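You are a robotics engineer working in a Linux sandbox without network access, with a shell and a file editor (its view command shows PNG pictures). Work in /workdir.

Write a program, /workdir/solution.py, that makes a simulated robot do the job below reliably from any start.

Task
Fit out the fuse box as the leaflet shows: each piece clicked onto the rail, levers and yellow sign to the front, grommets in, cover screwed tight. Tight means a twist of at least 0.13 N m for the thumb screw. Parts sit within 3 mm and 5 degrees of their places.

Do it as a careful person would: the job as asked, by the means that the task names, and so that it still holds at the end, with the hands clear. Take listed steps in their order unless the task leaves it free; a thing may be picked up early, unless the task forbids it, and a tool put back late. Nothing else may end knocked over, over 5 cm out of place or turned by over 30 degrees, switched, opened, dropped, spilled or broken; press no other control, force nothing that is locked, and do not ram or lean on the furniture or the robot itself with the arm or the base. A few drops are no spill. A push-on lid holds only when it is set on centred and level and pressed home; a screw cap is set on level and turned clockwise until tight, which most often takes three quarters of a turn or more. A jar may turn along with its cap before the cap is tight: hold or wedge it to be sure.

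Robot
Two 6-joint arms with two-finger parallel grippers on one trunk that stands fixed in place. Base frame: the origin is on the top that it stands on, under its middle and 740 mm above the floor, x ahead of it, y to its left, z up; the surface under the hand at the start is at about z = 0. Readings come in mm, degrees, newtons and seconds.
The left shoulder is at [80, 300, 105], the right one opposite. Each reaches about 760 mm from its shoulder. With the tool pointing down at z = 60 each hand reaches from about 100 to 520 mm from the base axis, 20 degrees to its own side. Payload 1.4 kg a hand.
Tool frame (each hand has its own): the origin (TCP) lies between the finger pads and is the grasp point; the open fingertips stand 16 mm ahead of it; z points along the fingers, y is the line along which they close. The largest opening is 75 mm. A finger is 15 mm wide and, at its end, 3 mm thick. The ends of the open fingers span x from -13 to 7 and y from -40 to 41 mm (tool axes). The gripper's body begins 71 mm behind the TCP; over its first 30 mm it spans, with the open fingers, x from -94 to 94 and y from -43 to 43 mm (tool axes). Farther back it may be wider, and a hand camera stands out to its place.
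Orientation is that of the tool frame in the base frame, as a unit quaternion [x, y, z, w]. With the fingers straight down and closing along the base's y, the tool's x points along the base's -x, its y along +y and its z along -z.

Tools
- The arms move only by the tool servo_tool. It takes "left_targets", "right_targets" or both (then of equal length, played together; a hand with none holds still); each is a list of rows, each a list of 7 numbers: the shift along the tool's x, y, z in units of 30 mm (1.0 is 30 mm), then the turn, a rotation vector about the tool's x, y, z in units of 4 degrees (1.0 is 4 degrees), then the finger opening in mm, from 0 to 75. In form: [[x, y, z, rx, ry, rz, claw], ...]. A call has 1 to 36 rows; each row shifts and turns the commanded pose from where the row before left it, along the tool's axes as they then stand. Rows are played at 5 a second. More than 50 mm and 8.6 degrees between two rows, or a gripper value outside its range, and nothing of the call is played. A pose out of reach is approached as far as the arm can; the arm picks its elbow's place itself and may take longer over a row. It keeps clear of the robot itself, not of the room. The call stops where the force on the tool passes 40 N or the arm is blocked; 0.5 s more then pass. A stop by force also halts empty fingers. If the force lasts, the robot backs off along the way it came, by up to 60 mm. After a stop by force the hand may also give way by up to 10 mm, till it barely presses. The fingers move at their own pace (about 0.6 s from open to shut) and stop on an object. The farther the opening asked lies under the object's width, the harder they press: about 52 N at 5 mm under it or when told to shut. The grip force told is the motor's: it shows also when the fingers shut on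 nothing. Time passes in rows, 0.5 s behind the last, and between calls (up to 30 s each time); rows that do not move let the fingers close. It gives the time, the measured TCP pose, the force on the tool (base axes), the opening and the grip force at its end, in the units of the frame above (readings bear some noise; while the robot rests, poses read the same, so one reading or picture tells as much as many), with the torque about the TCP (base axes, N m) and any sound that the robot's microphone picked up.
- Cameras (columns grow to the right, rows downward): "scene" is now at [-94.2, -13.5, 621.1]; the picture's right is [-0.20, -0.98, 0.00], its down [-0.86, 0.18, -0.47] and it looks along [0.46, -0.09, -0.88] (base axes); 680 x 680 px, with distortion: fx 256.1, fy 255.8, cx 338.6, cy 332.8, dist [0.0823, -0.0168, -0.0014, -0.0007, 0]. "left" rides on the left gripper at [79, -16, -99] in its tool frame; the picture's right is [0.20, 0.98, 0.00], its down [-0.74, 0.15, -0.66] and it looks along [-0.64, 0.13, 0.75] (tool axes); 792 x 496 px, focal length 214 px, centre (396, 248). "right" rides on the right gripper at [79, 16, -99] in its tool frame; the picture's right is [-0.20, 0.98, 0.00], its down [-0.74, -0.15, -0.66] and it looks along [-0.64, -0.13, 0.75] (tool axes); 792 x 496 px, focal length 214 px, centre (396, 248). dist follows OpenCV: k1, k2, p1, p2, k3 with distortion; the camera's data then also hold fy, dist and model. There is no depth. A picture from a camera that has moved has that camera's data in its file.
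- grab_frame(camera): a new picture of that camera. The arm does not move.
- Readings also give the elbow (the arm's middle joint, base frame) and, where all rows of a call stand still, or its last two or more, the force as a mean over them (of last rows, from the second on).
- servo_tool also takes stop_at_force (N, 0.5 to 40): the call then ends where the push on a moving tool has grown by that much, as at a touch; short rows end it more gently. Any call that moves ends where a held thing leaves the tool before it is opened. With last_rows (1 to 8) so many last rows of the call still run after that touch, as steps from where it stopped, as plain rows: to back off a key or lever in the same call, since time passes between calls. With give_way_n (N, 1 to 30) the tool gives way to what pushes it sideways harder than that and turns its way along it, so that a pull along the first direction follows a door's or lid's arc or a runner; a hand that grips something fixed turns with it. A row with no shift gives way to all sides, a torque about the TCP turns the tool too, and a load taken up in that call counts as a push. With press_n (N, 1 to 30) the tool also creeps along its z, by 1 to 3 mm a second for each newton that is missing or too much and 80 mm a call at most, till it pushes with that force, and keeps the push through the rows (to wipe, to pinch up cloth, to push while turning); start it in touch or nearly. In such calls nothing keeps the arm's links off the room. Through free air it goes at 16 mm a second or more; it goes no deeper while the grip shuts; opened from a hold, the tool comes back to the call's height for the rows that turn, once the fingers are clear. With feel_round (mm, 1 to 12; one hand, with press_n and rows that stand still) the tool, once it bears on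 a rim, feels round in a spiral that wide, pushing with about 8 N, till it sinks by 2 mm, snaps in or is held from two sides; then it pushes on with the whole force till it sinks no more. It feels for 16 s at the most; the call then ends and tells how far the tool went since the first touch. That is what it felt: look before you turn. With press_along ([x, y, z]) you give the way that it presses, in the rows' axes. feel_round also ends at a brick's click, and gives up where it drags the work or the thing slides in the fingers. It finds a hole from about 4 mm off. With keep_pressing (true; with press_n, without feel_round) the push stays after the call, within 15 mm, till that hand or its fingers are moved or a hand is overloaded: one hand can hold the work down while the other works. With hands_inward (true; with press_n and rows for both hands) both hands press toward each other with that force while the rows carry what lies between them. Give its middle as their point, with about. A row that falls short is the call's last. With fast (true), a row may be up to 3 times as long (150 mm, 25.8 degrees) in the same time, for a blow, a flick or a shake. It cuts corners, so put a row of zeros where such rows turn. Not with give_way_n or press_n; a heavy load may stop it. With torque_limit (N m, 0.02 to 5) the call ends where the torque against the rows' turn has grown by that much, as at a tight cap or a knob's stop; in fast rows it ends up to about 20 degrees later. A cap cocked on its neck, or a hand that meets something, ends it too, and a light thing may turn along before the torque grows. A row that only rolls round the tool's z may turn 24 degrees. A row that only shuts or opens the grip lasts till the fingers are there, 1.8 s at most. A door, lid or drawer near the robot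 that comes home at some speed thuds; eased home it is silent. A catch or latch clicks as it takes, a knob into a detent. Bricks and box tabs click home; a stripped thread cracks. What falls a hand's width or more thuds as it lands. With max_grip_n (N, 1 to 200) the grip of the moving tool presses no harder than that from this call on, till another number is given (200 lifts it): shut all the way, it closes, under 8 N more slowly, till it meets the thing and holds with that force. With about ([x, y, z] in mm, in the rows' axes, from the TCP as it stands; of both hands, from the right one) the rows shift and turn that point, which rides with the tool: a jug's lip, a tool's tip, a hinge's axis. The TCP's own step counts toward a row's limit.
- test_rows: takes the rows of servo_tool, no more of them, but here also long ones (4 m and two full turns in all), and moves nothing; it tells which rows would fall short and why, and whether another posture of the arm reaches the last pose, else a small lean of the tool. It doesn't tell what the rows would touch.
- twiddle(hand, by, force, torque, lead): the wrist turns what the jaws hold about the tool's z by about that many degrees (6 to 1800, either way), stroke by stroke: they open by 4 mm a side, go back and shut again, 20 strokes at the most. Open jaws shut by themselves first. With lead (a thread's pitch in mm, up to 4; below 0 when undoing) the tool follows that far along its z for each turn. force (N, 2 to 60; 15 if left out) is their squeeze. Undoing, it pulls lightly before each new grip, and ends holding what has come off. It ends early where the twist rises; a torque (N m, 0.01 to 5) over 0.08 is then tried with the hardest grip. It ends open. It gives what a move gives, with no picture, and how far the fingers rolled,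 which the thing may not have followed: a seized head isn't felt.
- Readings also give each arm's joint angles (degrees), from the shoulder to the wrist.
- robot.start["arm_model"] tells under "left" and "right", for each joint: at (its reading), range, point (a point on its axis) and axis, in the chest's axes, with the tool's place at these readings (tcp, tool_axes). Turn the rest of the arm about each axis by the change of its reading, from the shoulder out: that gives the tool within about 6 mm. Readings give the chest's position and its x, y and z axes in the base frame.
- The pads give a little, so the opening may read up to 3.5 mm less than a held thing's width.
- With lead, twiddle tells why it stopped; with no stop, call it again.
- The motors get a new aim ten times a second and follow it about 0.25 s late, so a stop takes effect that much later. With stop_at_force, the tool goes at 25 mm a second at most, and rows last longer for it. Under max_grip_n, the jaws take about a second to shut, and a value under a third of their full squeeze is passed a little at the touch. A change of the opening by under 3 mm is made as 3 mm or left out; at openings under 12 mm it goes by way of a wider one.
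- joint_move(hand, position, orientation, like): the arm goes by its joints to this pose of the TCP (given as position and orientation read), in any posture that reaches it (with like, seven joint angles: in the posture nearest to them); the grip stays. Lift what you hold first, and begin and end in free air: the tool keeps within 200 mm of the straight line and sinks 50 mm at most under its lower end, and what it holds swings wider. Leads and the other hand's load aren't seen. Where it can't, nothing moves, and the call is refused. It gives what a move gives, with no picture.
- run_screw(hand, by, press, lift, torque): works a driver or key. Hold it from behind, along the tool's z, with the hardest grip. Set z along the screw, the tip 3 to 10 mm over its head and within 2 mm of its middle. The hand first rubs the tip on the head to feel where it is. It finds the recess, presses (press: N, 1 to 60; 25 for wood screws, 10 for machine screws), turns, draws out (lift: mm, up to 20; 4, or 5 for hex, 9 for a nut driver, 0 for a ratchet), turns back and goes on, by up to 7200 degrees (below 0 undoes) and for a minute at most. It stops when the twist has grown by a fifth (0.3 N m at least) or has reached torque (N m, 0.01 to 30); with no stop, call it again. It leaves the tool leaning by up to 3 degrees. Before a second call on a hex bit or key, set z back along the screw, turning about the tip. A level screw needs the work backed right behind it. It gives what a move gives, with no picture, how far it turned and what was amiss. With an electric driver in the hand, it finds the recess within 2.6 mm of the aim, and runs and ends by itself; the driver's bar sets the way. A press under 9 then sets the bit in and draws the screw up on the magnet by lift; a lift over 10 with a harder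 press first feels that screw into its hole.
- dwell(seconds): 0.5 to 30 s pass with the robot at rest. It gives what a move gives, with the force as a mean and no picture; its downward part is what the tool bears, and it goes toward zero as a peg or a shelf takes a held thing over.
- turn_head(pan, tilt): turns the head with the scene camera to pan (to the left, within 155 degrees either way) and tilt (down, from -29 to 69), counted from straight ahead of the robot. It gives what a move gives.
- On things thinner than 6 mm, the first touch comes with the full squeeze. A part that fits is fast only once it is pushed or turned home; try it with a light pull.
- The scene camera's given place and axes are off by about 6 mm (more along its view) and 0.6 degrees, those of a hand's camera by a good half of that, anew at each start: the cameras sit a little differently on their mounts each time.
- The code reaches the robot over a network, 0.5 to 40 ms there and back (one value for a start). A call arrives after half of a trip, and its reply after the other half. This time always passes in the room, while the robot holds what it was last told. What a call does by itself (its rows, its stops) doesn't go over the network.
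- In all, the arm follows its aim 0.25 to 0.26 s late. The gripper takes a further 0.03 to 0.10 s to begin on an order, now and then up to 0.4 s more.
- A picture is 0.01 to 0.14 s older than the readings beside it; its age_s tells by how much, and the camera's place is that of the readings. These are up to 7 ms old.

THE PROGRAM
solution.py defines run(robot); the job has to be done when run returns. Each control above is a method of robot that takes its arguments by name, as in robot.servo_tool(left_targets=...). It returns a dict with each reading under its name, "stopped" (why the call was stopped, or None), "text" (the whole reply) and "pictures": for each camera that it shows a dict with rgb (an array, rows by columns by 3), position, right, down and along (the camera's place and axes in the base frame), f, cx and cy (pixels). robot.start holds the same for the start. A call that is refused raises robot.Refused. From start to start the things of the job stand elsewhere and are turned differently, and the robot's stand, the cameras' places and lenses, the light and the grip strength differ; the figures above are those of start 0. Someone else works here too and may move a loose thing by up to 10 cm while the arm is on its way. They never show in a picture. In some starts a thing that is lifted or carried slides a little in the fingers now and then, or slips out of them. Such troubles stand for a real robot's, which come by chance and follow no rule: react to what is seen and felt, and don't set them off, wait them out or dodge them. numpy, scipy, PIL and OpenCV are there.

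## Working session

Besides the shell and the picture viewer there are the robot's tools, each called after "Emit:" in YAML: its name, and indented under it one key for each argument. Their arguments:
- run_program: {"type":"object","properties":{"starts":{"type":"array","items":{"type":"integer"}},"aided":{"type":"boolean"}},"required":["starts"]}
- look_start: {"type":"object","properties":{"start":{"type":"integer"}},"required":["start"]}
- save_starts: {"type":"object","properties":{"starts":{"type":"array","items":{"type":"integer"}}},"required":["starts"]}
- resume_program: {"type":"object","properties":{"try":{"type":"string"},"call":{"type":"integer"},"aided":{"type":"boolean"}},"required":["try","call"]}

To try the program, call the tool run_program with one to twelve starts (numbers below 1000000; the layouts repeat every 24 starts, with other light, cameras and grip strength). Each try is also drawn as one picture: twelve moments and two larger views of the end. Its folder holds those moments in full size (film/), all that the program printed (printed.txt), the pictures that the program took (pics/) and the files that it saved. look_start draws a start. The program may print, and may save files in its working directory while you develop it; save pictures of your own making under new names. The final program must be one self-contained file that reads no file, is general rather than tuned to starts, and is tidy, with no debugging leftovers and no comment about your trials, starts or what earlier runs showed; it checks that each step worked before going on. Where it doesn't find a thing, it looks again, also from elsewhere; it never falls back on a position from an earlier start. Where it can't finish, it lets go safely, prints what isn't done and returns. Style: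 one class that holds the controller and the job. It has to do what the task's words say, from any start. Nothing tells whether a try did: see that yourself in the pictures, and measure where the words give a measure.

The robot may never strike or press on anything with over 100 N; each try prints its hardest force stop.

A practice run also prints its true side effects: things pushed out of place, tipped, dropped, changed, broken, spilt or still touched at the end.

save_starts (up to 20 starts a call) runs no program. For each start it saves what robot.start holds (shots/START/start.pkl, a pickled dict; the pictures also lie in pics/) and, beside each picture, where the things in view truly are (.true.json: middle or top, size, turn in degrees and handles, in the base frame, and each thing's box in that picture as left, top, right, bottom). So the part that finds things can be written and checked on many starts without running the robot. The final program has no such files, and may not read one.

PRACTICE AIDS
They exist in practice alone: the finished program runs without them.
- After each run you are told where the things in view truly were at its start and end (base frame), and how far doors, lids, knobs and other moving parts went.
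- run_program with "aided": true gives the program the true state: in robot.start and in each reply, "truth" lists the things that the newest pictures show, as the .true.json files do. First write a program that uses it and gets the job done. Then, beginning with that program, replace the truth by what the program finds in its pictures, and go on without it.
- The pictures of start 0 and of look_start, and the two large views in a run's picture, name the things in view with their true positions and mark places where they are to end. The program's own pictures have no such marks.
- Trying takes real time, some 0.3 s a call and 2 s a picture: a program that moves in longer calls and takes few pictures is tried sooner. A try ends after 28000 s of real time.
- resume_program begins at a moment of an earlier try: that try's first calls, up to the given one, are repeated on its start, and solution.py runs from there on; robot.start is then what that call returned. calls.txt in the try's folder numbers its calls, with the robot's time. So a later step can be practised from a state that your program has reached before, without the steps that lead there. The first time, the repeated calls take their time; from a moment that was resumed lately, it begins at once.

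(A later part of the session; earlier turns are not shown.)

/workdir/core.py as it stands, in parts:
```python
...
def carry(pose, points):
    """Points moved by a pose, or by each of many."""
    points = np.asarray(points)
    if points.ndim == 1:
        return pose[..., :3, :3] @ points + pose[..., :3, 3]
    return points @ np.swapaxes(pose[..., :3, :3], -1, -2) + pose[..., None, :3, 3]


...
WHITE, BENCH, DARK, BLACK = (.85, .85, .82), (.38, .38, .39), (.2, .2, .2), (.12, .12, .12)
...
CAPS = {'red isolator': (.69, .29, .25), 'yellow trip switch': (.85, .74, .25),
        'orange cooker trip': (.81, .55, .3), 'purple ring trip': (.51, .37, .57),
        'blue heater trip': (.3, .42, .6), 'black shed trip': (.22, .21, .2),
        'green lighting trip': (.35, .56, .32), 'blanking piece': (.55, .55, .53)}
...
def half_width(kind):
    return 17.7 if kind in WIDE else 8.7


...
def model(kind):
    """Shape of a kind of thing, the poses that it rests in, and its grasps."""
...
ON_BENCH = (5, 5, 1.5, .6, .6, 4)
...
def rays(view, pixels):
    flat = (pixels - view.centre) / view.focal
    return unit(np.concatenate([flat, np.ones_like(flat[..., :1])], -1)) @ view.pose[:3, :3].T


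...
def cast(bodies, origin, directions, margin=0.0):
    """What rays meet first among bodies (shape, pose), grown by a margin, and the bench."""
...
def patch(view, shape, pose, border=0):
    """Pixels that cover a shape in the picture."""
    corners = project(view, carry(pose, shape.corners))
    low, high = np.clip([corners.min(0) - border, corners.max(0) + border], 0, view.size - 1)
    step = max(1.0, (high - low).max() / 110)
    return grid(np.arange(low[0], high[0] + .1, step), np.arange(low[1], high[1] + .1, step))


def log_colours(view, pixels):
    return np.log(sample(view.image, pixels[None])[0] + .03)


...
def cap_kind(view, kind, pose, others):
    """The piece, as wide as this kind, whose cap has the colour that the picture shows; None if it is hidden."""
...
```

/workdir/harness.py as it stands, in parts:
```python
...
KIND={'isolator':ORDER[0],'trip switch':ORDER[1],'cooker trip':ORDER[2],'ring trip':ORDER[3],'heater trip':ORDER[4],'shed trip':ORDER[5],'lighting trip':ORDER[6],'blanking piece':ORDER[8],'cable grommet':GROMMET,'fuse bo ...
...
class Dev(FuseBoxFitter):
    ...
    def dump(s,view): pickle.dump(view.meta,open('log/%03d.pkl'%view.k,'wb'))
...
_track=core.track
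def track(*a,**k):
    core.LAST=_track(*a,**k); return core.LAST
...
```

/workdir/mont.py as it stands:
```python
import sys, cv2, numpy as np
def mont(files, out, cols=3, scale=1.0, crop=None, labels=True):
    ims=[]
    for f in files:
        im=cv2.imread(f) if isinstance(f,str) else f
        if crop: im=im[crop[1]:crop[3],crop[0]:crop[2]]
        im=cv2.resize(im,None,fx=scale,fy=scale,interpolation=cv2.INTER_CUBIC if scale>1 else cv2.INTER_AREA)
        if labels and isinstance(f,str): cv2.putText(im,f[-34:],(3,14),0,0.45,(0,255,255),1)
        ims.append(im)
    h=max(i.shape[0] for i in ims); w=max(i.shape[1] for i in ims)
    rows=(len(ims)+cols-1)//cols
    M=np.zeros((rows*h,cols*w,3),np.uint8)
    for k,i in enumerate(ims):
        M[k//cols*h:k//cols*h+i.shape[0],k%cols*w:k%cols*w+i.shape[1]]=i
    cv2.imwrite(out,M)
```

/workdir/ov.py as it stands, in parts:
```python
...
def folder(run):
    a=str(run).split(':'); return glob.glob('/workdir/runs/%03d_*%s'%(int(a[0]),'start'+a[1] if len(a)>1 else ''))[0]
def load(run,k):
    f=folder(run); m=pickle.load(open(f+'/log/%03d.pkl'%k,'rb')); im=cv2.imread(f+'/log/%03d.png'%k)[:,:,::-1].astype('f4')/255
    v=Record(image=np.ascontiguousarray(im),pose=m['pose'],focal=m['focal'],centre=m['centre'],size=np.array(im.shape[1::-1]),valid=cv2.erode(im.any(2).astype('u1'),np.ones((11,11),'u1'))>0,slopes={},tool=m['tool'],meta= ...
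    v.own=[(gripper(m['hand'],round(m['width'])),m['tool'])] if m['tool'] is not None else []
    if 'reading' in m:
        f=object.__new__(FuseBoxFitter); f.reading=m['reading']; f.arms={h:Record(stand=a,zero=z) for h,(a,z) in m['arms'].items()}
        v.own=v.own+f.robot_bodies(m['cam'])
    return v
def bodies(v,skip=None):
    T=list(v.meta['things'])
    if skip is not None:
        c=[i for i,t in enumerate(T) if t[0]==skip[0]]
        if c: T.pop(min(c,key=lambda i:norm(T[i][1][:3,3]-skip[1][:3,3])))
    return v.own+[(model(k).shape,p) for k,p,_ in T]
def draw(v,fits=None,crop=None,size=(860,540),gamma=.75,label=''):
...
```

```bash
cd /workdir && cat src/5_job.py; cat harness.py off.py ed.py
```

```text
    # ------------------------------------------------------------ fitting

    def survey_seat(self):
        """Measures the held thing and the box in one picture. Returns the box's pose as seen from here."""
        view = self.look()
        self.measure_grip(view)
        found = self.sight_box(view)
        return found.pose if found.support > .3 else self.box.pose

    def hold_at(self, pose, tolerance):
        goal = pose @ inv(self.grip)
        self.move(goal)
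        self.settle(goal, tolerance, self.grip[:3, 3])

    def reaches(self, pose):
        return self.inverse(pose @ inv(self.grip))[1] > 1.5

    def offset(self, pose):
        """Where the held thing is, seen from a pose, with the arm's bending under load taken off."""
        q = self.joints()
        return to_vector(inv(pose) @ self.forward(q - SAG * STIFFNESS * (self.aimed() - q)) @ self.grip)

    def press(self, pose, force=(0, 0, 0), rows=4):
        """Aims the held thing at a pose and beyond, so that it presses with a force in the pose's axes.

        Tells whether it was heard to click.
        """
        aim = self.pushing(pose @ inv(self.grip), pose[:3, 3], pose[:3, :3] @ force)
        rows = max(rows, int(max(apart(*self.forward([self.aimed(), aim])) / np.array([25, 5]))) + 1)
        self.play(np.linspace(self.aimed(), aim, rows + 1)[1:])
        return 'snap' in self.reading['text'] or 'click' in self.reading['text']

    def clip_on(self, thing, place):
        """Hooks a piece's front foot on the rail, against its neighbour or the end stop, and presses it home."""
        seat = self.fetch(thing, place)
        self.travel(self.box.pose @ shift(-9, 0, 22) @ seat @ inv(self.grip), .7)
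        tilt, beside = about((0, 18, 0), turn(X, 3.5)), 10 if thing.kind == ORDER[0] else 20
        for _ in range(4):
            home = self.survey_seat() @ place
            turned = inv(place) @ seat
            self.grip = self.grip @ inv(turned)
            seat = place
            self.press(home @ shift(-4, -3, beside) @ tilt); self.trace('beside', home)
            self.press(home @ shift(0, -3, beside) @ tilt, (1.5, 0, 0)); self.trace('against', home)
            self.press(home @ shift(0, -3, 4) @ tilt, (1.5, 0, -2)); self.trace('touch', home)
            self.press(home @ shift(0, 0, 2) @ tilt, (1.5, 3, -2)); self.trace('hook', home)
            self.press(home @ shift(0, 0, 1), (1, 2, -4)); self.trace('level', home)
            clicked = self.offset(home)[Z] < 4 and any(self.press(home, (.5, 0, -force)) for force in (12, 24, 32, 39, 46, 52))
            self.trace('pressed', home)
            self.press(home); self.trace('relaxed', home)
            if clicked:
                self.let_go(12)
                thing.pose, thing.seated = self.box.pose @ place, True
                return
            self.press(home @ shift(-2, 0, 24))
        raise RuntimeError('the %s does not click in' % thing.kind)

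    def slot_in(self, thing, place):
        """Dips a corner of a grommet into its notch, slides it up to the notch's side and pushes it down."""
        seat = self.fetch(thing, place)
        tilts = [turn(Y, 13 * way) for way in BOTH]
        k = np.argmax([self.inverse(self.box.pose @ seat @ shift(z=34) @ tilt @ inv(self.grip))[1] for tilt in tilts])
        way, tilt = BOTH[k], tilts[k]
        self.travel(self.box.pose @ seat @ shift(-4 * way, 0, 42) @ tilt @ inv(self.grip), .7)
        for attempt in range(5):
            home = self.survey_seat() @ seat
            aside = way * (5 + attempt)
            self.hold_at(home @ shift(-4 * way, 0, 35) @ tilt, .8); self.trace('over', home)
            self.press(home @ shift(-4 * way, 0, 23) @ tilt); self.trace('dip', home)
            if self.offset(home)[Z] < 29:
                self.press(home @ shift(z=23.5) @ tilt, (aside, 0, 0)); self.trace('hook', home)
                self.press(home @ shift(z=22) @ turn(Y, 3 * way), (aside, 0, -2)); self.trace('level', home)
                self.press(home @ shift(z=14), (aside / 2, 0, -3)); self.trace('half', home)
                if self.offset(home)[Z] < 20:
                    for force in (5, 15, 28):
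                        self.press(home, (0, 0, -force)); self.trace('press', home)
                    self.press(home); self.trace('relaxed', home)
                    self.let_go(12)
                    thing.pose, thing.seated = self.box.pose @ seat, True
                    return
            self.press(home @ shift(-4 * way, 0, 42) @ tilt)
        raise RuntimeError('the grommet does not go into its notch')

    def put_on(self, thing, place):
        """Dips the front right corner of the cover's window beside the pieces, slides it up to them and lowers it."""
        self.fetch(thing, place)
        tilt = about((-100, 23, 0), turn(X, 4) @ turn(Y, 1))
        self.travel(self.box.pose @ place @ shift(3, -3, 36) @ inv(self.grip), .6)
        for _ in range(5):
            home = self.survey_seat() @ place
            self.hold_at(home @ shift(3, -3, 25) @ tilt, 1.2); self.trace('over', home)
            self.press(home @ shift(3, -3, 12) @ tilt, (0, 0, -1.5)); self.trace('touch', home)
            self.press(home @ shift(z=10) @ tilt, (-3, 3, -1.5)); self.trace('hook', home)
            self.press(home @ shift(z=5), (-1.5, 1.5, -3)); self.trace('level', home)
            self.press(home, (0, 0, -5)); self.trace('down', home)
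            self.press(home); self.trace('relaxed', home)
            if self.offset(home)[Z] < 3:
                self.let_go(12)
                thing.pose, thing.seated = self.box.pose @ place, True
                return
            self.press(home @ shift(z=32))
        raise RuntimeError('the cover does not go on')

    def stand_in(self, thing, place):
        """Rocks a screw's tip into the cover's hole, stirs it into the post and starts the thread."""
        seat = self.fetch(thing, place)
        cover = next(other for other in self.things if other.kind == COVER)
        self.travel(self.box.pose @ seat @ shift(z=24) @ inv(self.grip), .7)
        for attempt, heading in enumerate((0, 180, 90, 270) * 2):
            view = self.look()
            self.measure_grip(view)
            found = track(view, cover.shape, cover.pose, self.around(view, cover), (2, 2, 1, .3, .3, .5), cover.pose)
            home = (found.pose if found.support > .4 else cover.pose) @ shift(z=-RIM) @ seat
            way = turn(Z, heading)
            tilt, short = way @ turn(Y, 10) @ inv(way), shift(*carry(way, (-1.5, 0, 0)))
            if not self.reaches(home @ shift(z=15) @ tilt):
                continue
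            self.hold_at(home @ short @ shift(z=15) @ tilt, .7); self.trace('over', home)
            self.press(home @ short @ shift(z=9) @ tilt, (0, 0, -1)); self.trace('touch', home)
            self.press(home @ shift(z=9) @ tilt, carry(way, (2.5, 0, -1.5))); self.trace('hook', home)
            self.press(home @ shift(z=7), carry(way, (1.5, 0, -2.5))); self.trace('level', home)
            if self.offset(home)[Z] < 10 + attempt / 2 and self.start_thread(home):
                self.let_go(14)
                thing.pose, thing.seated = self.box.pose @ seat @ shift(z=4), True
                return
            self.press(home @ shift(z=24))
        raise RuntimeError('the screw does not find its thread')

    def start_thread(self, home):
        """Stirs the held screw in the cover's hole and turns it a little. Tells whether it then holds against a pull."""
        turns = [pose for pose in home @ turn(Z, np.arange(15, -26, -5)) if self.reaches(pose @ shift(z=5))] or [home]
        for heading in (0, 180, 90, 270, 45, 225, 135, 315):
            self.press(turns[0] @ shift(z=5), carry(turn(Z, heading), (3.5, 0, -2)), 3)
        self.press(turns[0] @ shift(z=5), (0, 0, -4)); self.trace('down', home)
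        self.press(turns[-1] @ shift(z=5), (0, 0, -4))
        self.press(turns[-1] @ shift(z=5), (0, 0, -1)); self.trace('turned', home)
        low = self.offset(home)[Z]
        self.press(turns[-1] @ shift(z=low + 4), (0, 0, 6)); self.trace('pull', home)
        if self.offset(home)[Z] > low + 2.5:
            return False
        self.press(turns[-1] @ shift(z=low))
        return True

    def tighten(self, _, place):
        """Turns a screw clockwise, stroke by stroke, until the wrist feels well over the twist asked for."""
        screw = min(self.things, key=lambda thing: apart(thing.pose, self.box.pose @ place)[0])
        self.chart(screw)
        poses = self.box.pose @ place @ shift(z=2.5) @ turn(Z, -np.arange(0, 720, 3)) @ model(SCREW).grasps[0].pose
        q, slack = self.inverse(poses)
        good = (slack > 6) & (self.clearance(q, 36) > 3)
        arc = max(np.split(np.arange(len(q)), np.nonzero(~good)[0]), key=len)[1:]
        if len(arc) < 20:
            raise RuntimeError('no room to turn the screw')
        back, forth = q[arc], self.inverse(shift(z=-2) @ poses[arc])[0]
        self.arm.opening = 36
        self.travel(poses[arc[0]])
        firm = tight = False
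        for _ in range(1100 // len(arc) + 4):
            self.settle(poses[arc[0]], 1.5, tries=2)
            self.set_fingers(0)
            if not 14 < self.width < 21:
                raise RuntimeError('the fingers miss the screw')
            twists = [self.play([angles]) or self.reading[self.hand + '_wrist_torque'][Z] for angles in forth[1:6]] if firm else [0] * 5
            self.trace('twists %s' % twists, None)
            tight = np.mean(twists[1:]) > TWIST
            if tight:
                self.relax()
            else:
                firm = 'torque' in (self.follow(forth[5 * firm:], torque_limit=.14) or '')
            self.set_fingers(36)
            if tight:
                screw.pose = self.box.pose @ place
                return
            self.glide(back[np.argmin(abs(back - self.aimed()).max(1))::-1])
        raise RuntimeError('the screw does not get tight')

    # ------------------------------------------------------------ the whole job

    def choose(self, kind, place):
        """The loose thing of a kind that is easiest to bring to a place."""
        if not self.loose(kind):
            points = self.bench_points(30, 10)
            self.survey(points, 1.0 * (norm(points - BASE[self.hand], axis=1) < 800), [kind])
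        things = self.loose(kind)
        if not things:
            raise RuntimeError('no %s is to be seen' % kind)
        return min(things, key=lambda thing: self.plan(thing, self.box.pose @ place).cost) if things[1:] else things[0]

    def put_away(self):
        """Sets the held thing down close by, if possible where it can be taken again."""
        thing = self.held
        self.chart()
        places = self.free_places(thing, 900)
        costs = (self.grasp_costs(places, [Record(pose=inv(self.grip), width=self.width, cost=0)])[:, 0]
                 + np.minimum(self.grasp_costs(places, model(thing.kind).grasps).min(1), 99))
        if np.isfinite(costs).any():
            return self.set_down(places[np.argmin(costs + apart(places, self.tool() @ self.grip)[0] / 100)])
        pose = self.tool() @ self.grip
        places = shift(*(places[:, :3, 3] - pose[:3, 3]).T[:2], -carry(pose, thing.shape.corners)[:, 2].min()) @ pose
        self.set_down(places[np.argmax(self.inverse(places @ inv(self.grip))[1])])

    def recover(self, thing):
        """Frees the hand, or else looks for a thing round where it was last known to be."""
        if self.held:
            return self.put_away()
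        self.set_fingers(min(75, round(self.width) + 20))
        if thing and not thing.seated:
            self.things = self.others(thing)
            points = self.bench_points(30, 10)
            self.survey(points, 1.0 * (norm((points - thing.pose[:3, 3])[:, :2], axis=1) < 150), [thing.kind])

    def steps(self):
        """The leaflet's steps: what is done, the kind of thing that it takes, and its place in the box."""
        widths = np.array([18 * (1 + (kind in WIDE)) for kind in ORDER])
        posts = [shift(POST_X * side, 0, RIM - 7) for side in BOTH]
        return ([(self.slot_in, GROMMET, shift(NOTCH_X * side, WALL_Y, NOTCH_Z)) for side in BOTH]
                + [(self.clip_on, kind, shift(x, 0, FOOT)) for kind, x in zip(ORDER, 99 - widths.cumsum() + widths / 2)]
                + [(self.put_on, COVER, shift(z=RIM))]
                + [(self.stand_in, SCREW, post) for post in posts] + [(self.tighten, None, post) for post in posts])

    def do_step(self, action, kind, place):
        thing = None
        for attempt in range(8):
            try:
                if attempt:
                    self.recover(thing)
                thing = kind and self.choose(kind, place)
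                return action(thing, place)
            except RuntimeError as trouble:
                print('Trying again: %s.' % trouble)
        raise RuntimeError('no more tries')

    def stand_clear(self):
        """Sets down what the hand holds and folds the arm."""
        for _ in range(3):
            try:
                self.recover(None)
                return self.park()
            except RuntimeError as trouble:
                print('While standing clear: %s.' % trouble)

    def work(self):
        steps = self.steps()
        try:
            self.take_stock()
            self.mark('stock')
            while steps:
                self.do_step(*steps[0])
                steps.pop(0)
                self.mark('s%d' % (15 - len(steps)))
            print('The fuse box is fitted out.')
        except (RuntimeError, self.robot.Refused) as trouble:
            print('Stopped: %s.' % trouble)
            print('Not done: %s.' % ', '.join(kind or 'tightening a screw' for _, kind, _ in steps))
        self.stand_clear()

    def trace(self, tag, home):
        pass

    def mark(self, name):
        pass
import os
os.environ['OPENBLAS_NUM_THREADS']='1'
import sys,time,pickle,re,json,glob,traceback
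import core
from core import *
cv2.setNumThreads(1)
np.set_printoptions(precision=1,suppress=True,linewidth=220)
KIND={'isolator':ORDER[0],'trip switch':ORDER[1],'cooker trip':ORDER[2],'ring trip':ORDER[3],'heater trip':ORDER[4],'shed trip':ORDER[5],'lighting trip':ORDER[6],'blanking piece':ORDER[8],'cable grommet':GROMMET,'fuse box cover':COVER,'thumb screw':SCREW,'leaflet':LEAFLET}
def true_pose(t):
    k=KIND[t['name']]; m=model(k); mid=m.shape.middle
    if k==LEAFLET: return shift(*t['centre'][:2])@turn(Z,t['yaw'])
    R=turn(Z,t['yaw'])
    if t['tilt']>45: R=R@turn(Y,90)@turn(Z,180) if k in CAPS else R@turn(Y,90)
    return shift(*t['centre'])@R@shift(*-mid)
def fmt(M):
    return '%s ypr%s'%(M[:3,3],Rotation.from_matrix(M[:3,:3]).as_euler('ZYX',degrees=True) if abs(M[2,0])<.8 else np.array([np.degrees(np.arctan2(M[1,2],M[0,2])),M[2,0]*90]))
class Spy:
    """counts calls, prints sounds and stops"""
    def __init__(s,robot): s.r=robot; s.start=robot.start; s.Refused=robot.Refused; s.n=0; s.pics=0; s.truth=None; s.clock=robot.start['clock']
    def __getattr__(s,name):
        f=getattr(s.r,name)
        def g(**kw):
            r=f(**kw); s.n+=1; s.clock=r.get('clock',s.clock)
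            if name=='grab_frame': s.truth=r.get('truth'); s.pics+=1
            for l in r['text'].split('\n'):
                if re.search('sound|heard|microph|fell short|falls short',l) and 'none' not in l: print('   [%d] %s'%(s.n,l[:300]))
            if r.get('stopped'): print('   [%d] STOP %s'%(s.n,r['stopped'][:300]))
            return r
        return g
class Dev(FuseBoxFitter):
    def __init__(s,robot):
        spy=Spy(robot)
        if 'left' not in spy.start.get('pictures',{}) or 'right' not in spy.start.get('pictures',{}):
            spy.start=dict(spy.start,pictures=pickle.load(open('/workdir/shots/0/start.pkl','rb'))['pictures'])
        super().__init__(spy); s.t0=time.time(); s.k=0; os.makedirs('log',exist_ok=True)
    def say(s,*a): print('%d t%.0f'%(s.robot.n,s.robot.clock),*a,flush=True)
    def record(s,view,cam):
        view.k=s.k=s.k+1
        cv2.imwrite('log/%03d.png'%view.k,(view.image[:,:,::-1]*255).round().astype('u1'))
        view.meta=dict(motors=getattr(view,'motors',None),mount=s.arm.mount,zero=s.arm.zero,cam=cam,pose=view.pose,focal=view.focal,centre=view.centre,tool=getattr(view,'tool',None),width=s.width,hand=s.hand,truth=s.robot.truth,call=s.robot.n,reading={k:v for k,v in s.reading.items() if k not in('pictures','text','truth')},arms={h:(a.stand,a.zero) for h,a in s.arms.items()},
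            things=[(t.kind,t.pose,t.seated) for t in s.things if t.kind!=UNKNOWN],held=s.held and s.held.kind,fits=[])
        s.dump(view)
    def dump(s,view): pickle.dump(view.meta,open('log/%03d.pkl'%view.k,'wb'))
    def note(s,view,kind,pose): view.meta['fits'].append((kind,pose)); s.dump(view)
    def look(s):
        v=super().look(); s.record(v,s.hand); return v
    def look_round(s):
        V=super().look_round()
        for v in V: s.record(v,'scene')
        return V
    def identify(s,view,place):
        f=super().identify(view,place)
        s.say('#%d id'%view.k,place.mean(0)[:2],len(place),'->',f and f.kind,'|',' '.join('%s %.2f/%d/%.2f/%.1f'%(t.kind[:4],t.support,t.count,t.alike,t.share) for t in s.trials if t.support>.35))
        if f: s.note(view,f.kind,f.pose)
        return f
    def audit(s,n):
        seen={}
        for c in ('scene','left','right'):
            for t in json.load(open('/workdir/shots/%d/pics/000_%s.true.json'%(n%24,c)))['things']: seen[tuple(t['centre'])]=t
        for t in s.things:
            T=[x for x in seen.values() if KIND[x['name']]==t.kind]
            if T:
                c=carry(t.pose,t.shape.middle); x=min(T,key=lambda x:norm(x['centre']-c)); print('  map %-8s err %s %s | y%d t%d f%.1f'%(t.kind[:8],c-x['centre'],fmt(t.pose).split('ypr')[1],x['yaw'],x['tilt'],t.facing))
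            else: print('  map',t.kind,carry(t.pose,t.shape.middle))
        print('  missing',s.missing(),'bench',to_vector(s.bench.pose)[5],s.bench.reach,len(s.walls))
    def truly(s,thing):
        c=carry(thing.pose,thing.shape.middle); T=[t for t in s.robot.truth or [] if KIND[t['name']]==thing.kind]
        if not T: return ''
        t=min(T,key=lambda t:norm(t['centre']-c)); return 'TRUE %s y%d t%d err %s'%(t['centre'],t['yaw'],t['tilt'],c-t['centre'])
    def sight_box(s,view,*a):
        f=super().sight_box(view,*a); s.note(view,BOX,f.pose); s.say('#%d box %.2f n%d'%(view.k,f.support,f.count),to_vector(inv(s.box.pose)@f.pose)); return f
    def refresh(s,view,thing,*a):
        p=thing.pose; ok=super().refresh(view,thing,*a); s.note(view,thing.kind,thing.pose)
        s.say('#%d see'%view.k,thing.kind,ok,'%.2f'%core.LAST.support,'moved',to_vector(inv(p)@thing.pose),'facing %.1f'%thing.facing,s.truly(thing)); return ok
    def measure_grip(s,view):
        g=s.grip; f=super().measure_grip(view); s.note(view,s.held.kind,f.pose); s.say('#%d grip %.2f n%d'%(view.k,f.support,f.count),to_vector(s.grip@inv(g)),'w',s.width); return f
    def plan(s,thing,*a):
        t=time.time(); p=super().plan(thing,*a); s.say('plan',thing.kind,p.hand,'cost %.1f'%p.cost,'lean',p.grasp.lean,'w',p.grasp.width,'final' if p.final else fmt(p.target),'%.1fs'%(time.time()-t)); return p
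    def state(s,tag,box=None,seat=None):
        r=s.reading; h=s.hand; e=''
        if s.held: e=s.offset((s.box.pose if box is None else box)@(np.eye(4) if seat is None else seat))
        s.say(tag,e,'lag',(s.forward(s.aimed())-s.tool())[:3,3],'F',r[h+'_ft_force'],'w',s.width)
    def settle(s,goal,tolerance=1.,point=(0,0,0),tries=5):
        n=s.robot.n; e0=norm(carry(goal,point)-carry(s.tool(),point)); super().settle(goal,tolerance,point,tries)
        if s.verbose: s.say('  settle %.1f -> %.1f (%.1f deg) in %d'%(e0,norm(carry(goal,point)-carry(s.tool(),point)),apart(goal,s.tool())[1],s.robot.n-n))
    verbose=False
    def trace(s,tag,home):
        if tag=='stand': t=s.trials[0]; s.say('  stand %.2f/%d/%.2f'%(t.support,t.count,t.alike))
        elif home is None: s.state(tag) if tag in('on top','dragged') else s.say(tag)
        else: s.state(tag,home)
    def mark(s,name):
        if name=='stock': s.audit(s.number)
        s.checkpoint(name)
    number=int(os.getcwd().split('start')[-1]) if 'start' in os.getcwd() else 0
    def plan_drag(s,thing):
        w,t=super().plan_drag(thing); s.say('DRAG',thing.kind,thing.pose[:2,3],w[:2],'lean %.0f'%np.degrees(np.arccos(-t[2,2])),'ytilt %.2f'%t[2,1]); return w,t
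    def sight_leaflet(s,view):
        L=s.loose(LEAFLET)[0]; e=L.edges; super().sight_leaflet(view)
        if L.edges>e: s.say('#%d leaflet'%view.k,int(L.edges),s.truly(L))
    def recover(s,thing):
        s.say('RECOVER',thing and thing.kind,'held',bool(s.held),'w',s.width,'tool',s.tool()[:3,3])
        if thing and not s.held:
            s.look(); s.say('  truth',[(t['centre'],t['yaw'],t['tilt']) for t in s.robot.truth or [] if KIND[t['name']]==thing.kind])
        super().recover(thing)
    def first(s,kind): return [t for t in s.things if t.kind==kind and not t.seated][0]
    def checkpoint(s,name):
        d={k:v for k,v in s.__dict__.items() if k not in('robot','reading','heights','bulky','t0')}
        d['_n']=s.robot.n; pickle.dump(d,open('state_%s.pkl'%name,'wb')); s.say('CHECKPOINT',name,'call',s.robot.n)
    def restore(s,path):
        s.__dict__.update(pickle.load(open(path,'rb'))); s.robot.n=s.__dict__.pop('_n',0)
        for t in s.things:
            if t.kind!=UNKNOWN: t.shape=model(t.kind).shape
    def cheat(s,start,box):
        """coarse map from the saved truth"""
        seen={}
        for c in ('scene','left','right'):
            for t in json.load(open('/workdir/shots/%d/pics/000_%s.true.json'%(start%24,c)))['things']: seen[tuple(t['centre'])]=t
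        s.box=s.add(BOX,box)
        for t in seen.values(): s.add(KIND[t['name']],true_pose(t))
        s.add(HOLDER,box@shift(440,-60))
        s.bench=Record(pose=np.eye(4),reach=np.array([700,1100,100,400])); s.surveying=False
_track=core.track
def track(*a,**k):
    core.LAST=_track(*a,**k); return core.LAST
core.track=track

def full(robot,state=None,first=0,cls=None):
    out=sys.stdout; sys.stdout=open('log.txt','w',buffering=1)
    s=(cls or Dev)(robot)
    try:
        if state:
            s.restore(state); steps=s.steps()[first:]; s.steps=lambda: steps; s.take_stock=lambda: None; s.audit=lambda n: None
            s.checkpoint=lambda name: Dev.checkpoint(Bare(s),name)
        s.work()
    except Exception: traceback.print_exc(file=sys.stdout); print('Stopped: CRASH')
    s.say('END cpu %.0f'%time.process_time()); sys.stdout.close(); sys.stdout=out
    L=[l.strip()[:70] for l in open('log.txt') if re.match('Trying|Stopped|The fuse|While|.*END cpu|.*DRAG|.*heard: (pop|thud|crack)',l)]
    print(' | '.join('%s%s'%(l.replace('Trying again: ',''),' x%d'%len(g) if len(g)>1 else '') for l,g in ((l,list(g)) for l,g in itertools.groupby(L)))[-600:])
def Bare(s):
    b=object.__new__(Dev); b.__dict__.update({k:v for k,v in s.__dict__.items() if not callable(v) or k=='robot'}); return b
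from harness import *
from ov import folder,load,draw,bodies
from mont import mont
def offline(run,state=None,k=None):
    f=folder(run); S=sorted(glob.glob(f+'/state_*.pkl'),key=os.path.getmtime)
    s=object.__new__(FuseBoxFitter); s.__dict__.update(pickle.load(open(f+'/state_%s.pkl'%state if state else S[-1],'rb')))
    k=k or s.k; m=pickle.load(open(f+'/log/%03d.pkl'%k,'rb')); s.reading=m['reading']
    for t in s.things:
        if t.kind!=UNKNOWN: t.shape=model(t.kind).shape
    return s
def why(s,thing,pose=None):
    s.chart(thing); G=model(thing.kind).grasps
    for p in symmetries(thing.kind,levelled(thing.kind,thing.pose if pose is None else pose))[:2]:
      for g in G:
        t=p@g.pose
        if t[2,2]>-.3: continue
        q,sl=s.inverse(t); qb,sb=s.inverse(t@shift(z=-24))
        if sl>-3: print('  w%d lean %4d down %.2f slack %.1f back %.1f room %.1f %.1f'%(g.width,g.lean,t[2,2],sl,sb,*s.clearance(np.array([q,qb]),round(g.width)+9)),q.round())
def why2(s,thing,top=6):
    s.chart(thing); G=model(thing.kind).grasps; R=[]
    for p in symmetries(thing.kind,levelled(thing.kind,thing.pose))[:2]:
      for g in G:
        t=p@g.pose; q,sl=s.inverse(t); sb=s.inverse(t@shift(z=-24))[1]
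        if t[2,2]>-.3: continue
        skin=gripper(s.hand,round(g.width)+9).skin; P=carry(t,skin); give=np.where(skin[:,2]>-14,2.5,0); a=np.minimum(s.gaps(P)+give,P[:,2]+2*give); k=a.argmin()
        room=s.clearance(q[None],round(g.width)+9)[0] if sl>0 else a[k]
        R.append((min(room-4.5,min(sl,sb+1)-3.5),'  w%d/%d lean %4d slack %.1f %.1f room %.1f hand %.1f at tool %s world %s'%(g.width,round(g.width)+9,g.lean,sl,sb,room,a[k],skin[k].round(),P[k].round())))
    for _,l in sorted(R,reverse=True)[:top]: print(l)
import glob
def sub(old,new,count=1):
    hits=[f for f in sorted(glob.glob('/workdir/src/*.py')) if old in open(f).read()]
    assert len(hits)==1 and open(hits[0]).read().count(old)==count,(hits,old[:70])
    s=open(hits[0]).read(); open(hits[0],'w').write(s.replace(old,new))
def method(name,new):
    """replace a whole def (method or function) by new text"""
    import re
    for f in sorted(glob.glob('/workdir/src/*.py')):
        s=open(f).read(); m=re.search(r'^( *)def %s\(.*?\n(?:(?:\1 +.*)?\n)*'%name,s,re.M)
        if m:
            tail=len(m[0])-len(m[0].rstrip('\n'))
            open(f,'w').write(s[:m.start()]+(new.strip('\n')+'\n'*tail if new else '')+s[m.end():]); return
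    raise KeyError(name)
```

```bash
cd /workdir && cat ov.py | head -50; for n in 20 4 13 12 10 5 6 19 15 2; do grep -H "see .* False" runs/035_start$n/log.txt | cut -c1-170 | sed 's/runs.035_start//; s/.log.txt//' | grep -v grommet | grep -v screw | head -5; done
```

```text
"""overlay viewer: ov.py RUN[:start] k,k,k [crop|auto] """
import sys,pickle,glob
from core import *
from mont import mont
def folder(run):
    a=str(run).split(':'); return glob.glob('/workdir/runs/%03d_*%s'%(int(a[0]),'start'+a[1] if len(a)>1 else ''))[0]
def load(run,k):
    f=folder(run); m=pickle.load(open(f+'/log/%03d.pkl'%k,'rb')); im=cv2.imread(f+'/log/%03d.png'%k)[:,:,::-1].astype('f4')/255
    v=Record(image=np.ascontiguousarray(im),pose=m['pose'],focal=m['focal'],centre=m['centre'],size=np.array(im.shape[1::-1]),valid=cv2.erode(im.any(2).astype('u1'),np.ones((11,11),'u1'))>0,slopes={},tool=m['tool'],meta=m,k=k)
    v.own=[(gripper(m['hand'],round(m['width'])),m['tool'])] if m['tool'] is not None else []
    if 'reading' in m:
        f=object.__new__(FuseBoxFitter); f.reading=m['reading']; f.arms={h:Record(stand=a,zero=z) for h,(a,z) in m['arms'].items()}
        v.own=v.own+f.robot_bodies(m['cam'])
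    return v
def bodies(v,skip=None):
    T=list(v.meta['things'])
    if skip is not None:
        c=[i for i,t in enumerate(T) if t[0]==skip[0]]
        if c: T.pop(min(c,key=lambda i:norm(T[i][1][:3,3]-skip[1][:3,3])))
    return v.own+[(model(k).shape,p) for k,p,_ in T]
def draw(v,fits=None,crop=None,size=(860,540),gamma=.75,label=''):
    fits=v.meta['fits'] if fits is None else fits; P=[]
    for k,p in fits:
        e=outline(v,model(k).shape,p,bodies(v,(k,p)))
        if len(e.points):
            o,w=probe(v,e,2); P.append((e.pixels,(w>.3)&(abs(o)<.8),k))
    if crop=='auto' and P:
        u=min(P,key=lambda p:model(p[2]).shape.radius)[0]; c=(u.min(0)+u.max(0))/2; h=np.maximum((u.max(0)-u.min(0))/2+25,(64,40)); crop=(*np.maximum(c-h,0).astype(int),*np.minimum(c+h,v.size).astype(int))
    elif crop in(None,'auto'): crop=(0,0,*v.size)
    x0,y0,x1,y1=crop; s=min(size[0]/(x1-x0),size[1]/(y1-y0))
    z=(np.clip(cv2.resize(v.image[y0:y1,x0:x1,::-1],None,fx=s,fy=s,interpolation=cv2.INTER_CUBIC),0,1)**gamma*255).astype('u1')
    for u,g,_ in P:
        for p,ok in zip(u,g): cv2.circle(z,tuple((((p-(x0,y0)+.5)*s-.5)*16).astype(int).tolist()),14,(0,255,0) if ok else (0,0,255),-1,cv2.LINE_AA,4)
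    cv2.putText(z,'%d %s'%(v.k,label),(3,16),0,.6,(0,255,255),2); return z
if __name__=='__main__':
    ks=[int(k) for k in sys.argv[2].split(',')]; crop=sys.argv[3] if len(sys.argv)>3 else None
    if crop and ',' in crop: crop=tuple(map(int,crop.split(',')))
    cols=2 if len(ks)<5 else 3
    mont([draw(load(sys.argv[1],k),crop=crop,size=(800,500) if cols==2 else (560,350),fits=[] if len(sys.argv)>4 else None) for k in ks],'v/a.png',min(cols,len(ks)))
20:536 t753 #76 see red isolator False 0.91 moved [ 0.  0.  0.  0. -0.  0.] facing 0.9 TRUE [135.0, 503.0, 35.0] y-165 t0 err [-7.7  6.1  0.2]
20:668 t960 #94 see orange cooker trip False 0.81 moved [0. 0. 0. 0. 0. 0.] facing 7.5 TRUE [240.0, 621.0, 35.0] y-147 t0 err [-5.   4.  -0.4]
20:737 t1062 #104 see purple ring trip False 0.84 moved [-0. -0. -0.  0. -0. -0.] facing 16.8 TRUE [54.0, 569.0, 35.0] y-135 t0 err [-5.4  6.9  0.6]
20:786 t1129 #111 see blue heater trip False 0.86 moved [ 0. -0. -0. -0.  0.  0.] facing 9.9 TRUE [138.0, 605.0, 9.0] y172 t90 err [-8.2  6.4 -1. ]
20:811 t1169 #116 see blue heater trip False 0.82 moved [ 0.  0.  0.  0. -0.  0.] facing 2.5 TRUE [166.0, 611.0, 35.0] y-159 t0 err [-4.8  4.5  0.5]
4:228 t396 #42 see yellow trip switch False 0.07 moved [ 0. -0.  0.  0.  0.  0.] facing 1.1 TRUE [76.0, 584.0, 18.0] y72 t90 err [-76.9  28.1  -0.3]
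4:375 t621 #63 see purple ring trip False 0.88 moved [ 0.  0.  0.  0. -0.  0.] facing 28.3 TRUE [92.0, 702.0, 35.0] y-74 t0 err [-2.5 11.6  0.4]
13:428 t753 #65 see green lighting trip False 0.92 moved [ 0.  0.  0.  0. -0.  0.] facing 33.3 TRUE [197.0, 666.0, 35.0] y-137 t0 err [-4.4 -1.4 -0.
12:291 t459 #49 see red isolator False 0.81 moved [ 0.  0.  0.  0.  0. -0.] facing 0.9 TRUE [79.0, 634.0, 35.0] y-20 t0 err [ 4.4 -3.4  3.2]
12:495 t784 #81 see purple ring trip False 0.92 moved [ 0. -0.  0. -0.  0.  0.] facing 8.7 TRUE [189.0, 688.0, 35.0] y-129 t0 err [ 5.8 -2.7  3. ]
12:565 t901 #91 see black shed trip False 0.78 moved [ 0.  0.  0.  0.  0. -0.] facing 37.8 TRUE [171.0, 803.0, 35.0] y-143 t0 err [ 7.1 -2.  -0.1]
12:590 t938 #96 see black shed trip False 0.79 moved [0. 0. 0. 0. 0. 0.] facing 2.4 TRUE [147.0, 707.0, 35.0] y-75 t0 err [ 4.3 -1.6  3.3]
12:638 t1014 #103 see green lighting trip False 0.91 moved [ 0.  0.  0.  0.  0. -0.] facing 16.7 TRUE [311.0, 620.0, 35.0] y-174 t0 err [ 5.6 -2.   
10:157 t616 #75 see green lighting trip False 0.72 moved [ 0. -0.  0. -0. -0.  0.] facing 1.3 TRUE [181.0, 521.0, 9.0] y62 t90 err [ 0.6  0.1 -0.3]
5:150 t284 #37 see red isolator False 0.83 moved [ 0. -0.  0.  0.  0. -0.] facing 0.6 TRUE [410.0, -368.0, 18.0] y-177 t90 err [ 2.7  0.9 -0.3]
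5:188 t346 #44 see green lighting trip False 0.88 moved [ 0.  0.  0.  0. -0.  0.] facing 5.4 TRUE [119.0, 9.0, 9.0] y-80 t90 err [ 3.5  1.5 -0.7]
6:304 t591 #65 see black shed trip False 0.75 moved [-0. -0.  0.  0. -0.  0.] facing 1.9 TRUE [45.0, 676.0, 9.0] y58 t90 err [-5.4  2.9 -0.6]
6:518 t940 #94 see black shed trip False 0.64 moved [ 0. -0. -0. -0.  0.  0.] facing 20.5 TRUE [7.0, 699.0, 35.0] y-69 t0 err [-3.7  0.5 -2. ]
19:99 t208 #26 see red isolator False 0.13 moved [ 0.  0.  0.  0.  0. -0.] facing 0.0 TRUE [320.0, 601.0, 18.0] y-65 t90 err [89.4 13.7 -0.3]
19:346 t604 #58 see blue heater trip False 0.72 moved [ 0. -0.  0. -0.  0.  0.] facing 16.3 TRUE [1.0, 586.0, 35.0] y-18 t0 err [ 4.1 -7.8  1.1]
19:374 t656 #63 see black shed trip False 0.80 moved [-0.  0.  0.  0.  0.  0.] facing 12.3 TRUE [206.0, 845.0, 35.0] y-26 t0 err [ 4.4 -7.  -0.1]
19:382 t677 #67 see black shed trip False 0.81 moved [ 0. -0.  0.  0.  0.  0.] facing 6.3 TRUE [206.0, 845.0, 35.0] y-26 t0 err [ 6.2 -7.5 -0.1]
19:388 t688 #70 see black shed trip False 0.81 moved [-0.  0.  0.  0.  0. -0.] facing 5.4 TRUE [206.0, 845.0, 35.0] y-26 t0 err [ 3.9 -7.1 -0.1]
15:258 t496 #50 see orange cooker trip False 0.92 moved [ 0.  0.  0. -0.  0. -0.] facing 6.0 TRUE [147.0, 495.0, 35.0] y-164 t0 err [-3.   5.6  0.6]
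15:433 t770 #76 see black shed trip False 0.93 moved [ 0.  0.  0. -0. -0.  0.] facing 59.6 TRUE [205.0, 569.0, 35.0] y-154 t0 err [-2.5  4.5  0.9]
15:527 t932 #92 see green lighting trip False 0.92 moved [-0.  0.  0.  0. -0. -0.] facing 5.7 TRUE [96.0, 626.0, 35.0] y-128 t0 err [-2.9  4.6  0.6]
15:555 t981 #97 see green lighting trip False 0.02 moved [ 0.  0. -0.  0.  0.  0.] facing 19.3 TRUE [244.0, 580.0, 9.0] y5 t90 err [  2.2 103.3  -0.
15:596 t1046 #105 see green lighting trip False 0.94 moved [ 0.  0.  0.  0. -0. -0.] facing 5.9 TRUE [261.0, 620.0, 35.0] y-155 t0 err [-4.9  5.3  0
2:261 t450 #47 see orange cooker trip False 0.69 moved [-0.  0.  0. -0.  0.  0.] facing 12.5 TRUE [53.0, 666.0, 35.0] y-33 t0 err [ 7.6  6.1 -0.8]
2:307 t524 #54 see purple ring trip False 0.93 moved [ 0.  0.  0.  0. -0. -0.] facing 5.6 TRUE [105.0, 560.0, 35.0] y-158 t0 err [ 9.3  6.6 -0.5]
2:415 t691 #69 see black shed trip False 0.90 moved [ 0.  0.  0.  0.  0. -0.] facing 26.8 TRUE [203.0, 626.0, 35.0] y-150 t0 err [ 9.4  5.1 -1. ]
2:474 t778 #80 see black shed trip False 0.78 moved [ 0.  0. -0. -0. -0. -0.] facing 13.4 TRUE [263.0, 584.0, 35.0] y-169 t0 err [8.7 4.5 1.2]
```

```bash
cd /workdir && cat > t_cap.py <<'E'
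from harness import *
from ov import load,bodies,folder
rows=[]
for run in sys.argv[1:]:
    f=folder(run)
    for p in sorted(glob.glob(f+'/log/*.pkl')):
        m=pickle.load(open(p,'rb'))
        if m['cam']=='scene' or not m['truth']: continue
        v=None
        for kind,pose in m['fits']:
            if kind not in CAPS or m['held']==kind: continue
            sh=model(kind).shape; c=carry(pose,sh.middle)
            T=[t for t in m['truth'] if KIND[t['name']] in CAPS]
            if not T: continue
            t=min(T,key=lambda t:norm(t['centre']-c))
            if norm(t['centre']-c)>20: continue
            v=v or load(run,int(p[-7:-4])); o=bodies(v,(kind,pose))
            fd=core._track(v,sh,pose,o,ON_BENCH) if hasattr(core,'_track') else track(v,sh,pose,o,ON_BENCH)
            if fd.support<.5: continue
            px=patch(v,sh,fd.pose); hit=cast([(sh,fd.pose)]+o,v.pose[:3,3],rays(v,px))
            own=hit.body==0
            rows.append(dict(run=run,k=v.k,true=KIND[t['name']],kind=kind,upright=fd.pose[2,2]>.7,got=cap_kind(v,kind,fd.pose,o),
                 part=hit.part[own],normal=hit.normal[own].astype('f2'),col=log_colours(v,px[own]).astype('f2'),px=px[own].astype('f2'),dist=norm(c-v.pose[:3,3]),pose=fd.pose))
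pickle.dump(rows,open('/tmp/cap_%s.pkl'%sys.argv[1].replace(':','_'),'wb'))
E
(python t_cap.py 35:20 35:4 35:13 35:12 35:10 34:3 & python t_cap.py 35:5 35:6 35:19 35:15 35:2 34:7; wait) 2>&1 | tail; cat > t_cap2.py <<'E'
from harness import *
import collections
R=sum([pickle.load(open(f,'rb')) for f in glob.glob('/tmp/cap_*.pkl')],[])
C=collections.Counter((r['upright'],r['true'][:6],(r['got'] or 'None')[:6]) for r in R)
for k in sorted(C): 
    if k[1]!=k[2]: print(k,C[k])
print(len(R),sum(r['upright'] for r in R))
E
python t_cap2.py
```

```text
(np.False_, 'black ', 'None') 1
(np.False_, 'black ', 'blanki') 2
(np.False_, 'blue h', 'None') 1
(np.False_, 'blue h', 'blanki') 1
(np.False_, 'green ', 'None') 2
(np.False_, 'green ', 'blanki') 7
(np.False_, 'orange', 'None') 1
(np.False_, 'orange', 'blanki') 1
(np.False_, 'red is', 'yellow') 1
(np.True_, 'black ', 'blanki') 16
(np.True_, 'blue h', 'blanki') 3
(np.True_, 'green ', 'None') 3
(np.True_, 'green ', 'blanki') 9
(np.True_, 'orange', 'blanki') 5
(np.True_, 'purple', 'None') 2
(np.True_, 'purple', 'blanki') 6
(np.True_, 'red is', 'yellow') 2
(np.True_, 'yellow', 'None') 1
847 260
```

```bash
cd /workdir && cat > t_cap3.py <<'E'
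from harness import *
from ov import load,draw
from mont import mont
R=sum([pickle.load(open(f,'rb')) for f in sorted(glob.glob('/tmp/cap_*.pkl'))],[])
B=[r for r in R if r['got'] and r['got']!=r['true']]
B=[r for r in B if not r['upright']][:8]+[r for r in B if r['upright']][::6][:7]
ims=[]
for r in B:
    v=load(r['run'],r['k']); lo=r['px'].min(0).astype(int)-10; hi=r['px'].max(0).astype(int)+10; c=(lo+hi)//2; h=max(hi-lo)//2
    crop=(*np.maximum(c-h,0),*np.minimum(c+h,v.size))
    ims.append(draw(v,[],crop,(280,280),label=r['run']+r['true'][:4]))
mont(ims,'v/a.png',5)
E
python t_cap3.py
```

```text
(no output)
```

View /workdir/v/a.png

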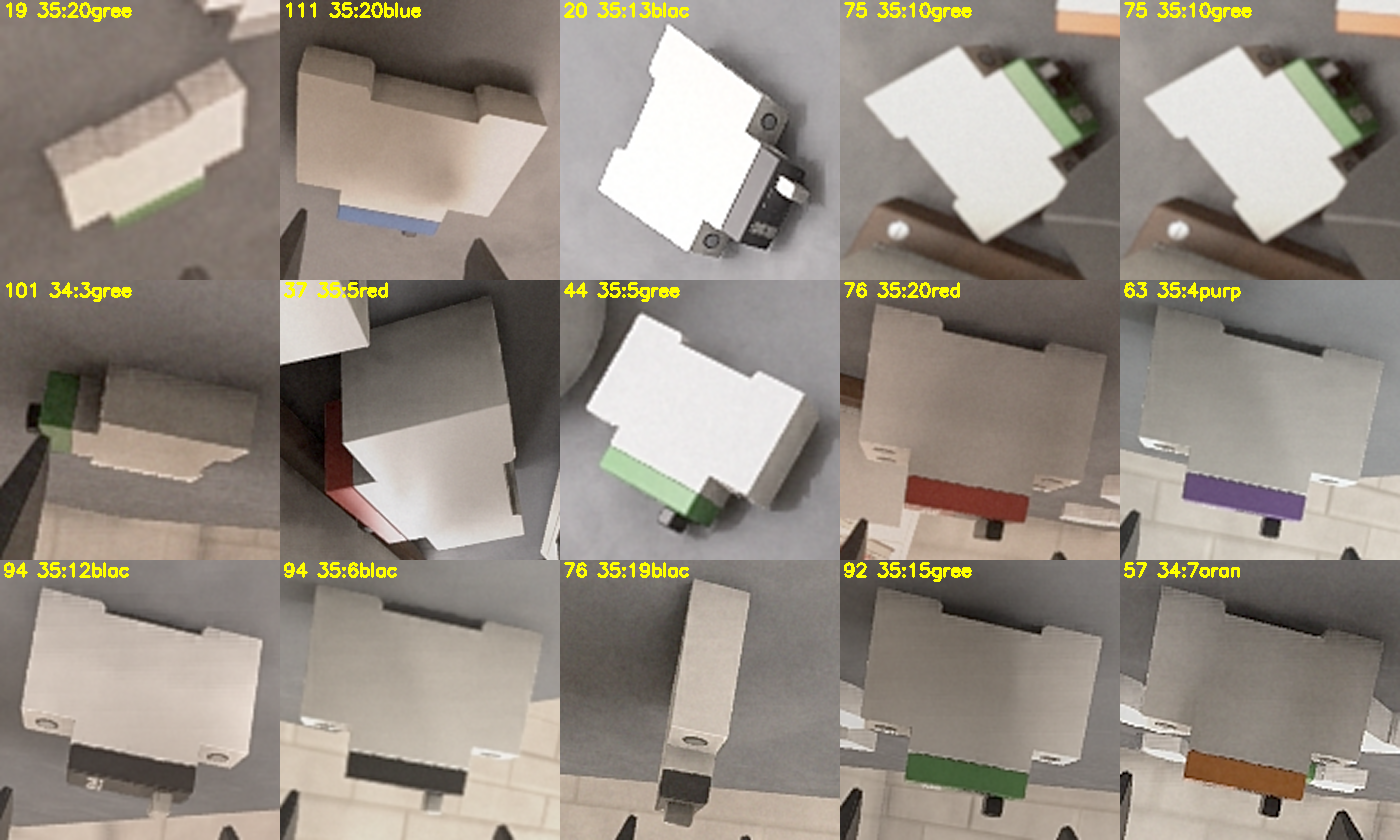

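```bash
cd /workdir && cat > t_cap2.py <<'E'
from harness import *
import collections
R=sum([pickle.load(open(f,'rb')) for f in glob.glob('/tmp/cap_*.pkl')],[])
def classify(r,lo,cw,minpx):
    kinds=[k for k in CAPS if half_width(k)==half_width(r['true'])]
    ref=np.log((np.array([CAPS[k] for k in kinds])+.03)/(np.array(WHITE)+.03))
    S=np.arange(lo,1.6,.05)[:,None,None]
    loc=(r['normal'].astype('f4')@r['pose'][:3,:3]); col=r['col'].astype('f4'); cost=0; tot=0
    for axis in range(3):
        face=abs(loc[:,axis])>.9
        cap,body=(face&np.isin(r['part'],p) for p in((0,),(1,2)))
        n=min(cap.sum(),body.sum())
        if n<minpx: continue
        c=np.median(col[cap],0)-np.median(col[body],0)
        d=c-S*ref; d=d-cw*d.mean(-1,keepdims=True)
        cost=cost+n*(norm(d,axis=-1)+.1*np.maximum(.9-S[...,0],0)).min(0); tot+=n
    return kinds[np.argmin(cost)] if tot else None
for lo,cw,mp in itertools.product((.3,.45,.6),(.5,.7),(12,)):
    C=collections.Counter((r['true'][:5],(classify(r,lo,cw,mp) or 'None')[:5]) for r in R)
    print(lo,cw,mp,{k:v for k,v in C.items() if k[0]!=k[1] and k[1]!='None'},sum(v for k,v in C.items() if k[1]=='None'))
E
python t_cap2.py
```

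```text
0.3 0.5 12 {('green', 'black'): 1, ('blank', 'black'): 4, ('black', 'blank'): 2} 5
0.3 0.7 12 {('green', 'blank'): 1, ('blank', 'black'): 3, ('black', 'blank'): 2} 5
0.45 0.5 12 {('green', 'black'): 1, ('blank', 'black'): 4, ('black', 'blank'): 2} 5
0.45 0.7 12 {('green', 'blank'): 1, ('black', 'blank'): 2, ('blank', 'black'): 2} 5
0.6 0.5 12 {('green', 'black'): 1, ('black', 'blank'): 3} 5
0.6 0.7 12 {('green', 'blank'): 1, ('black', 'blank'): 3} 5
```

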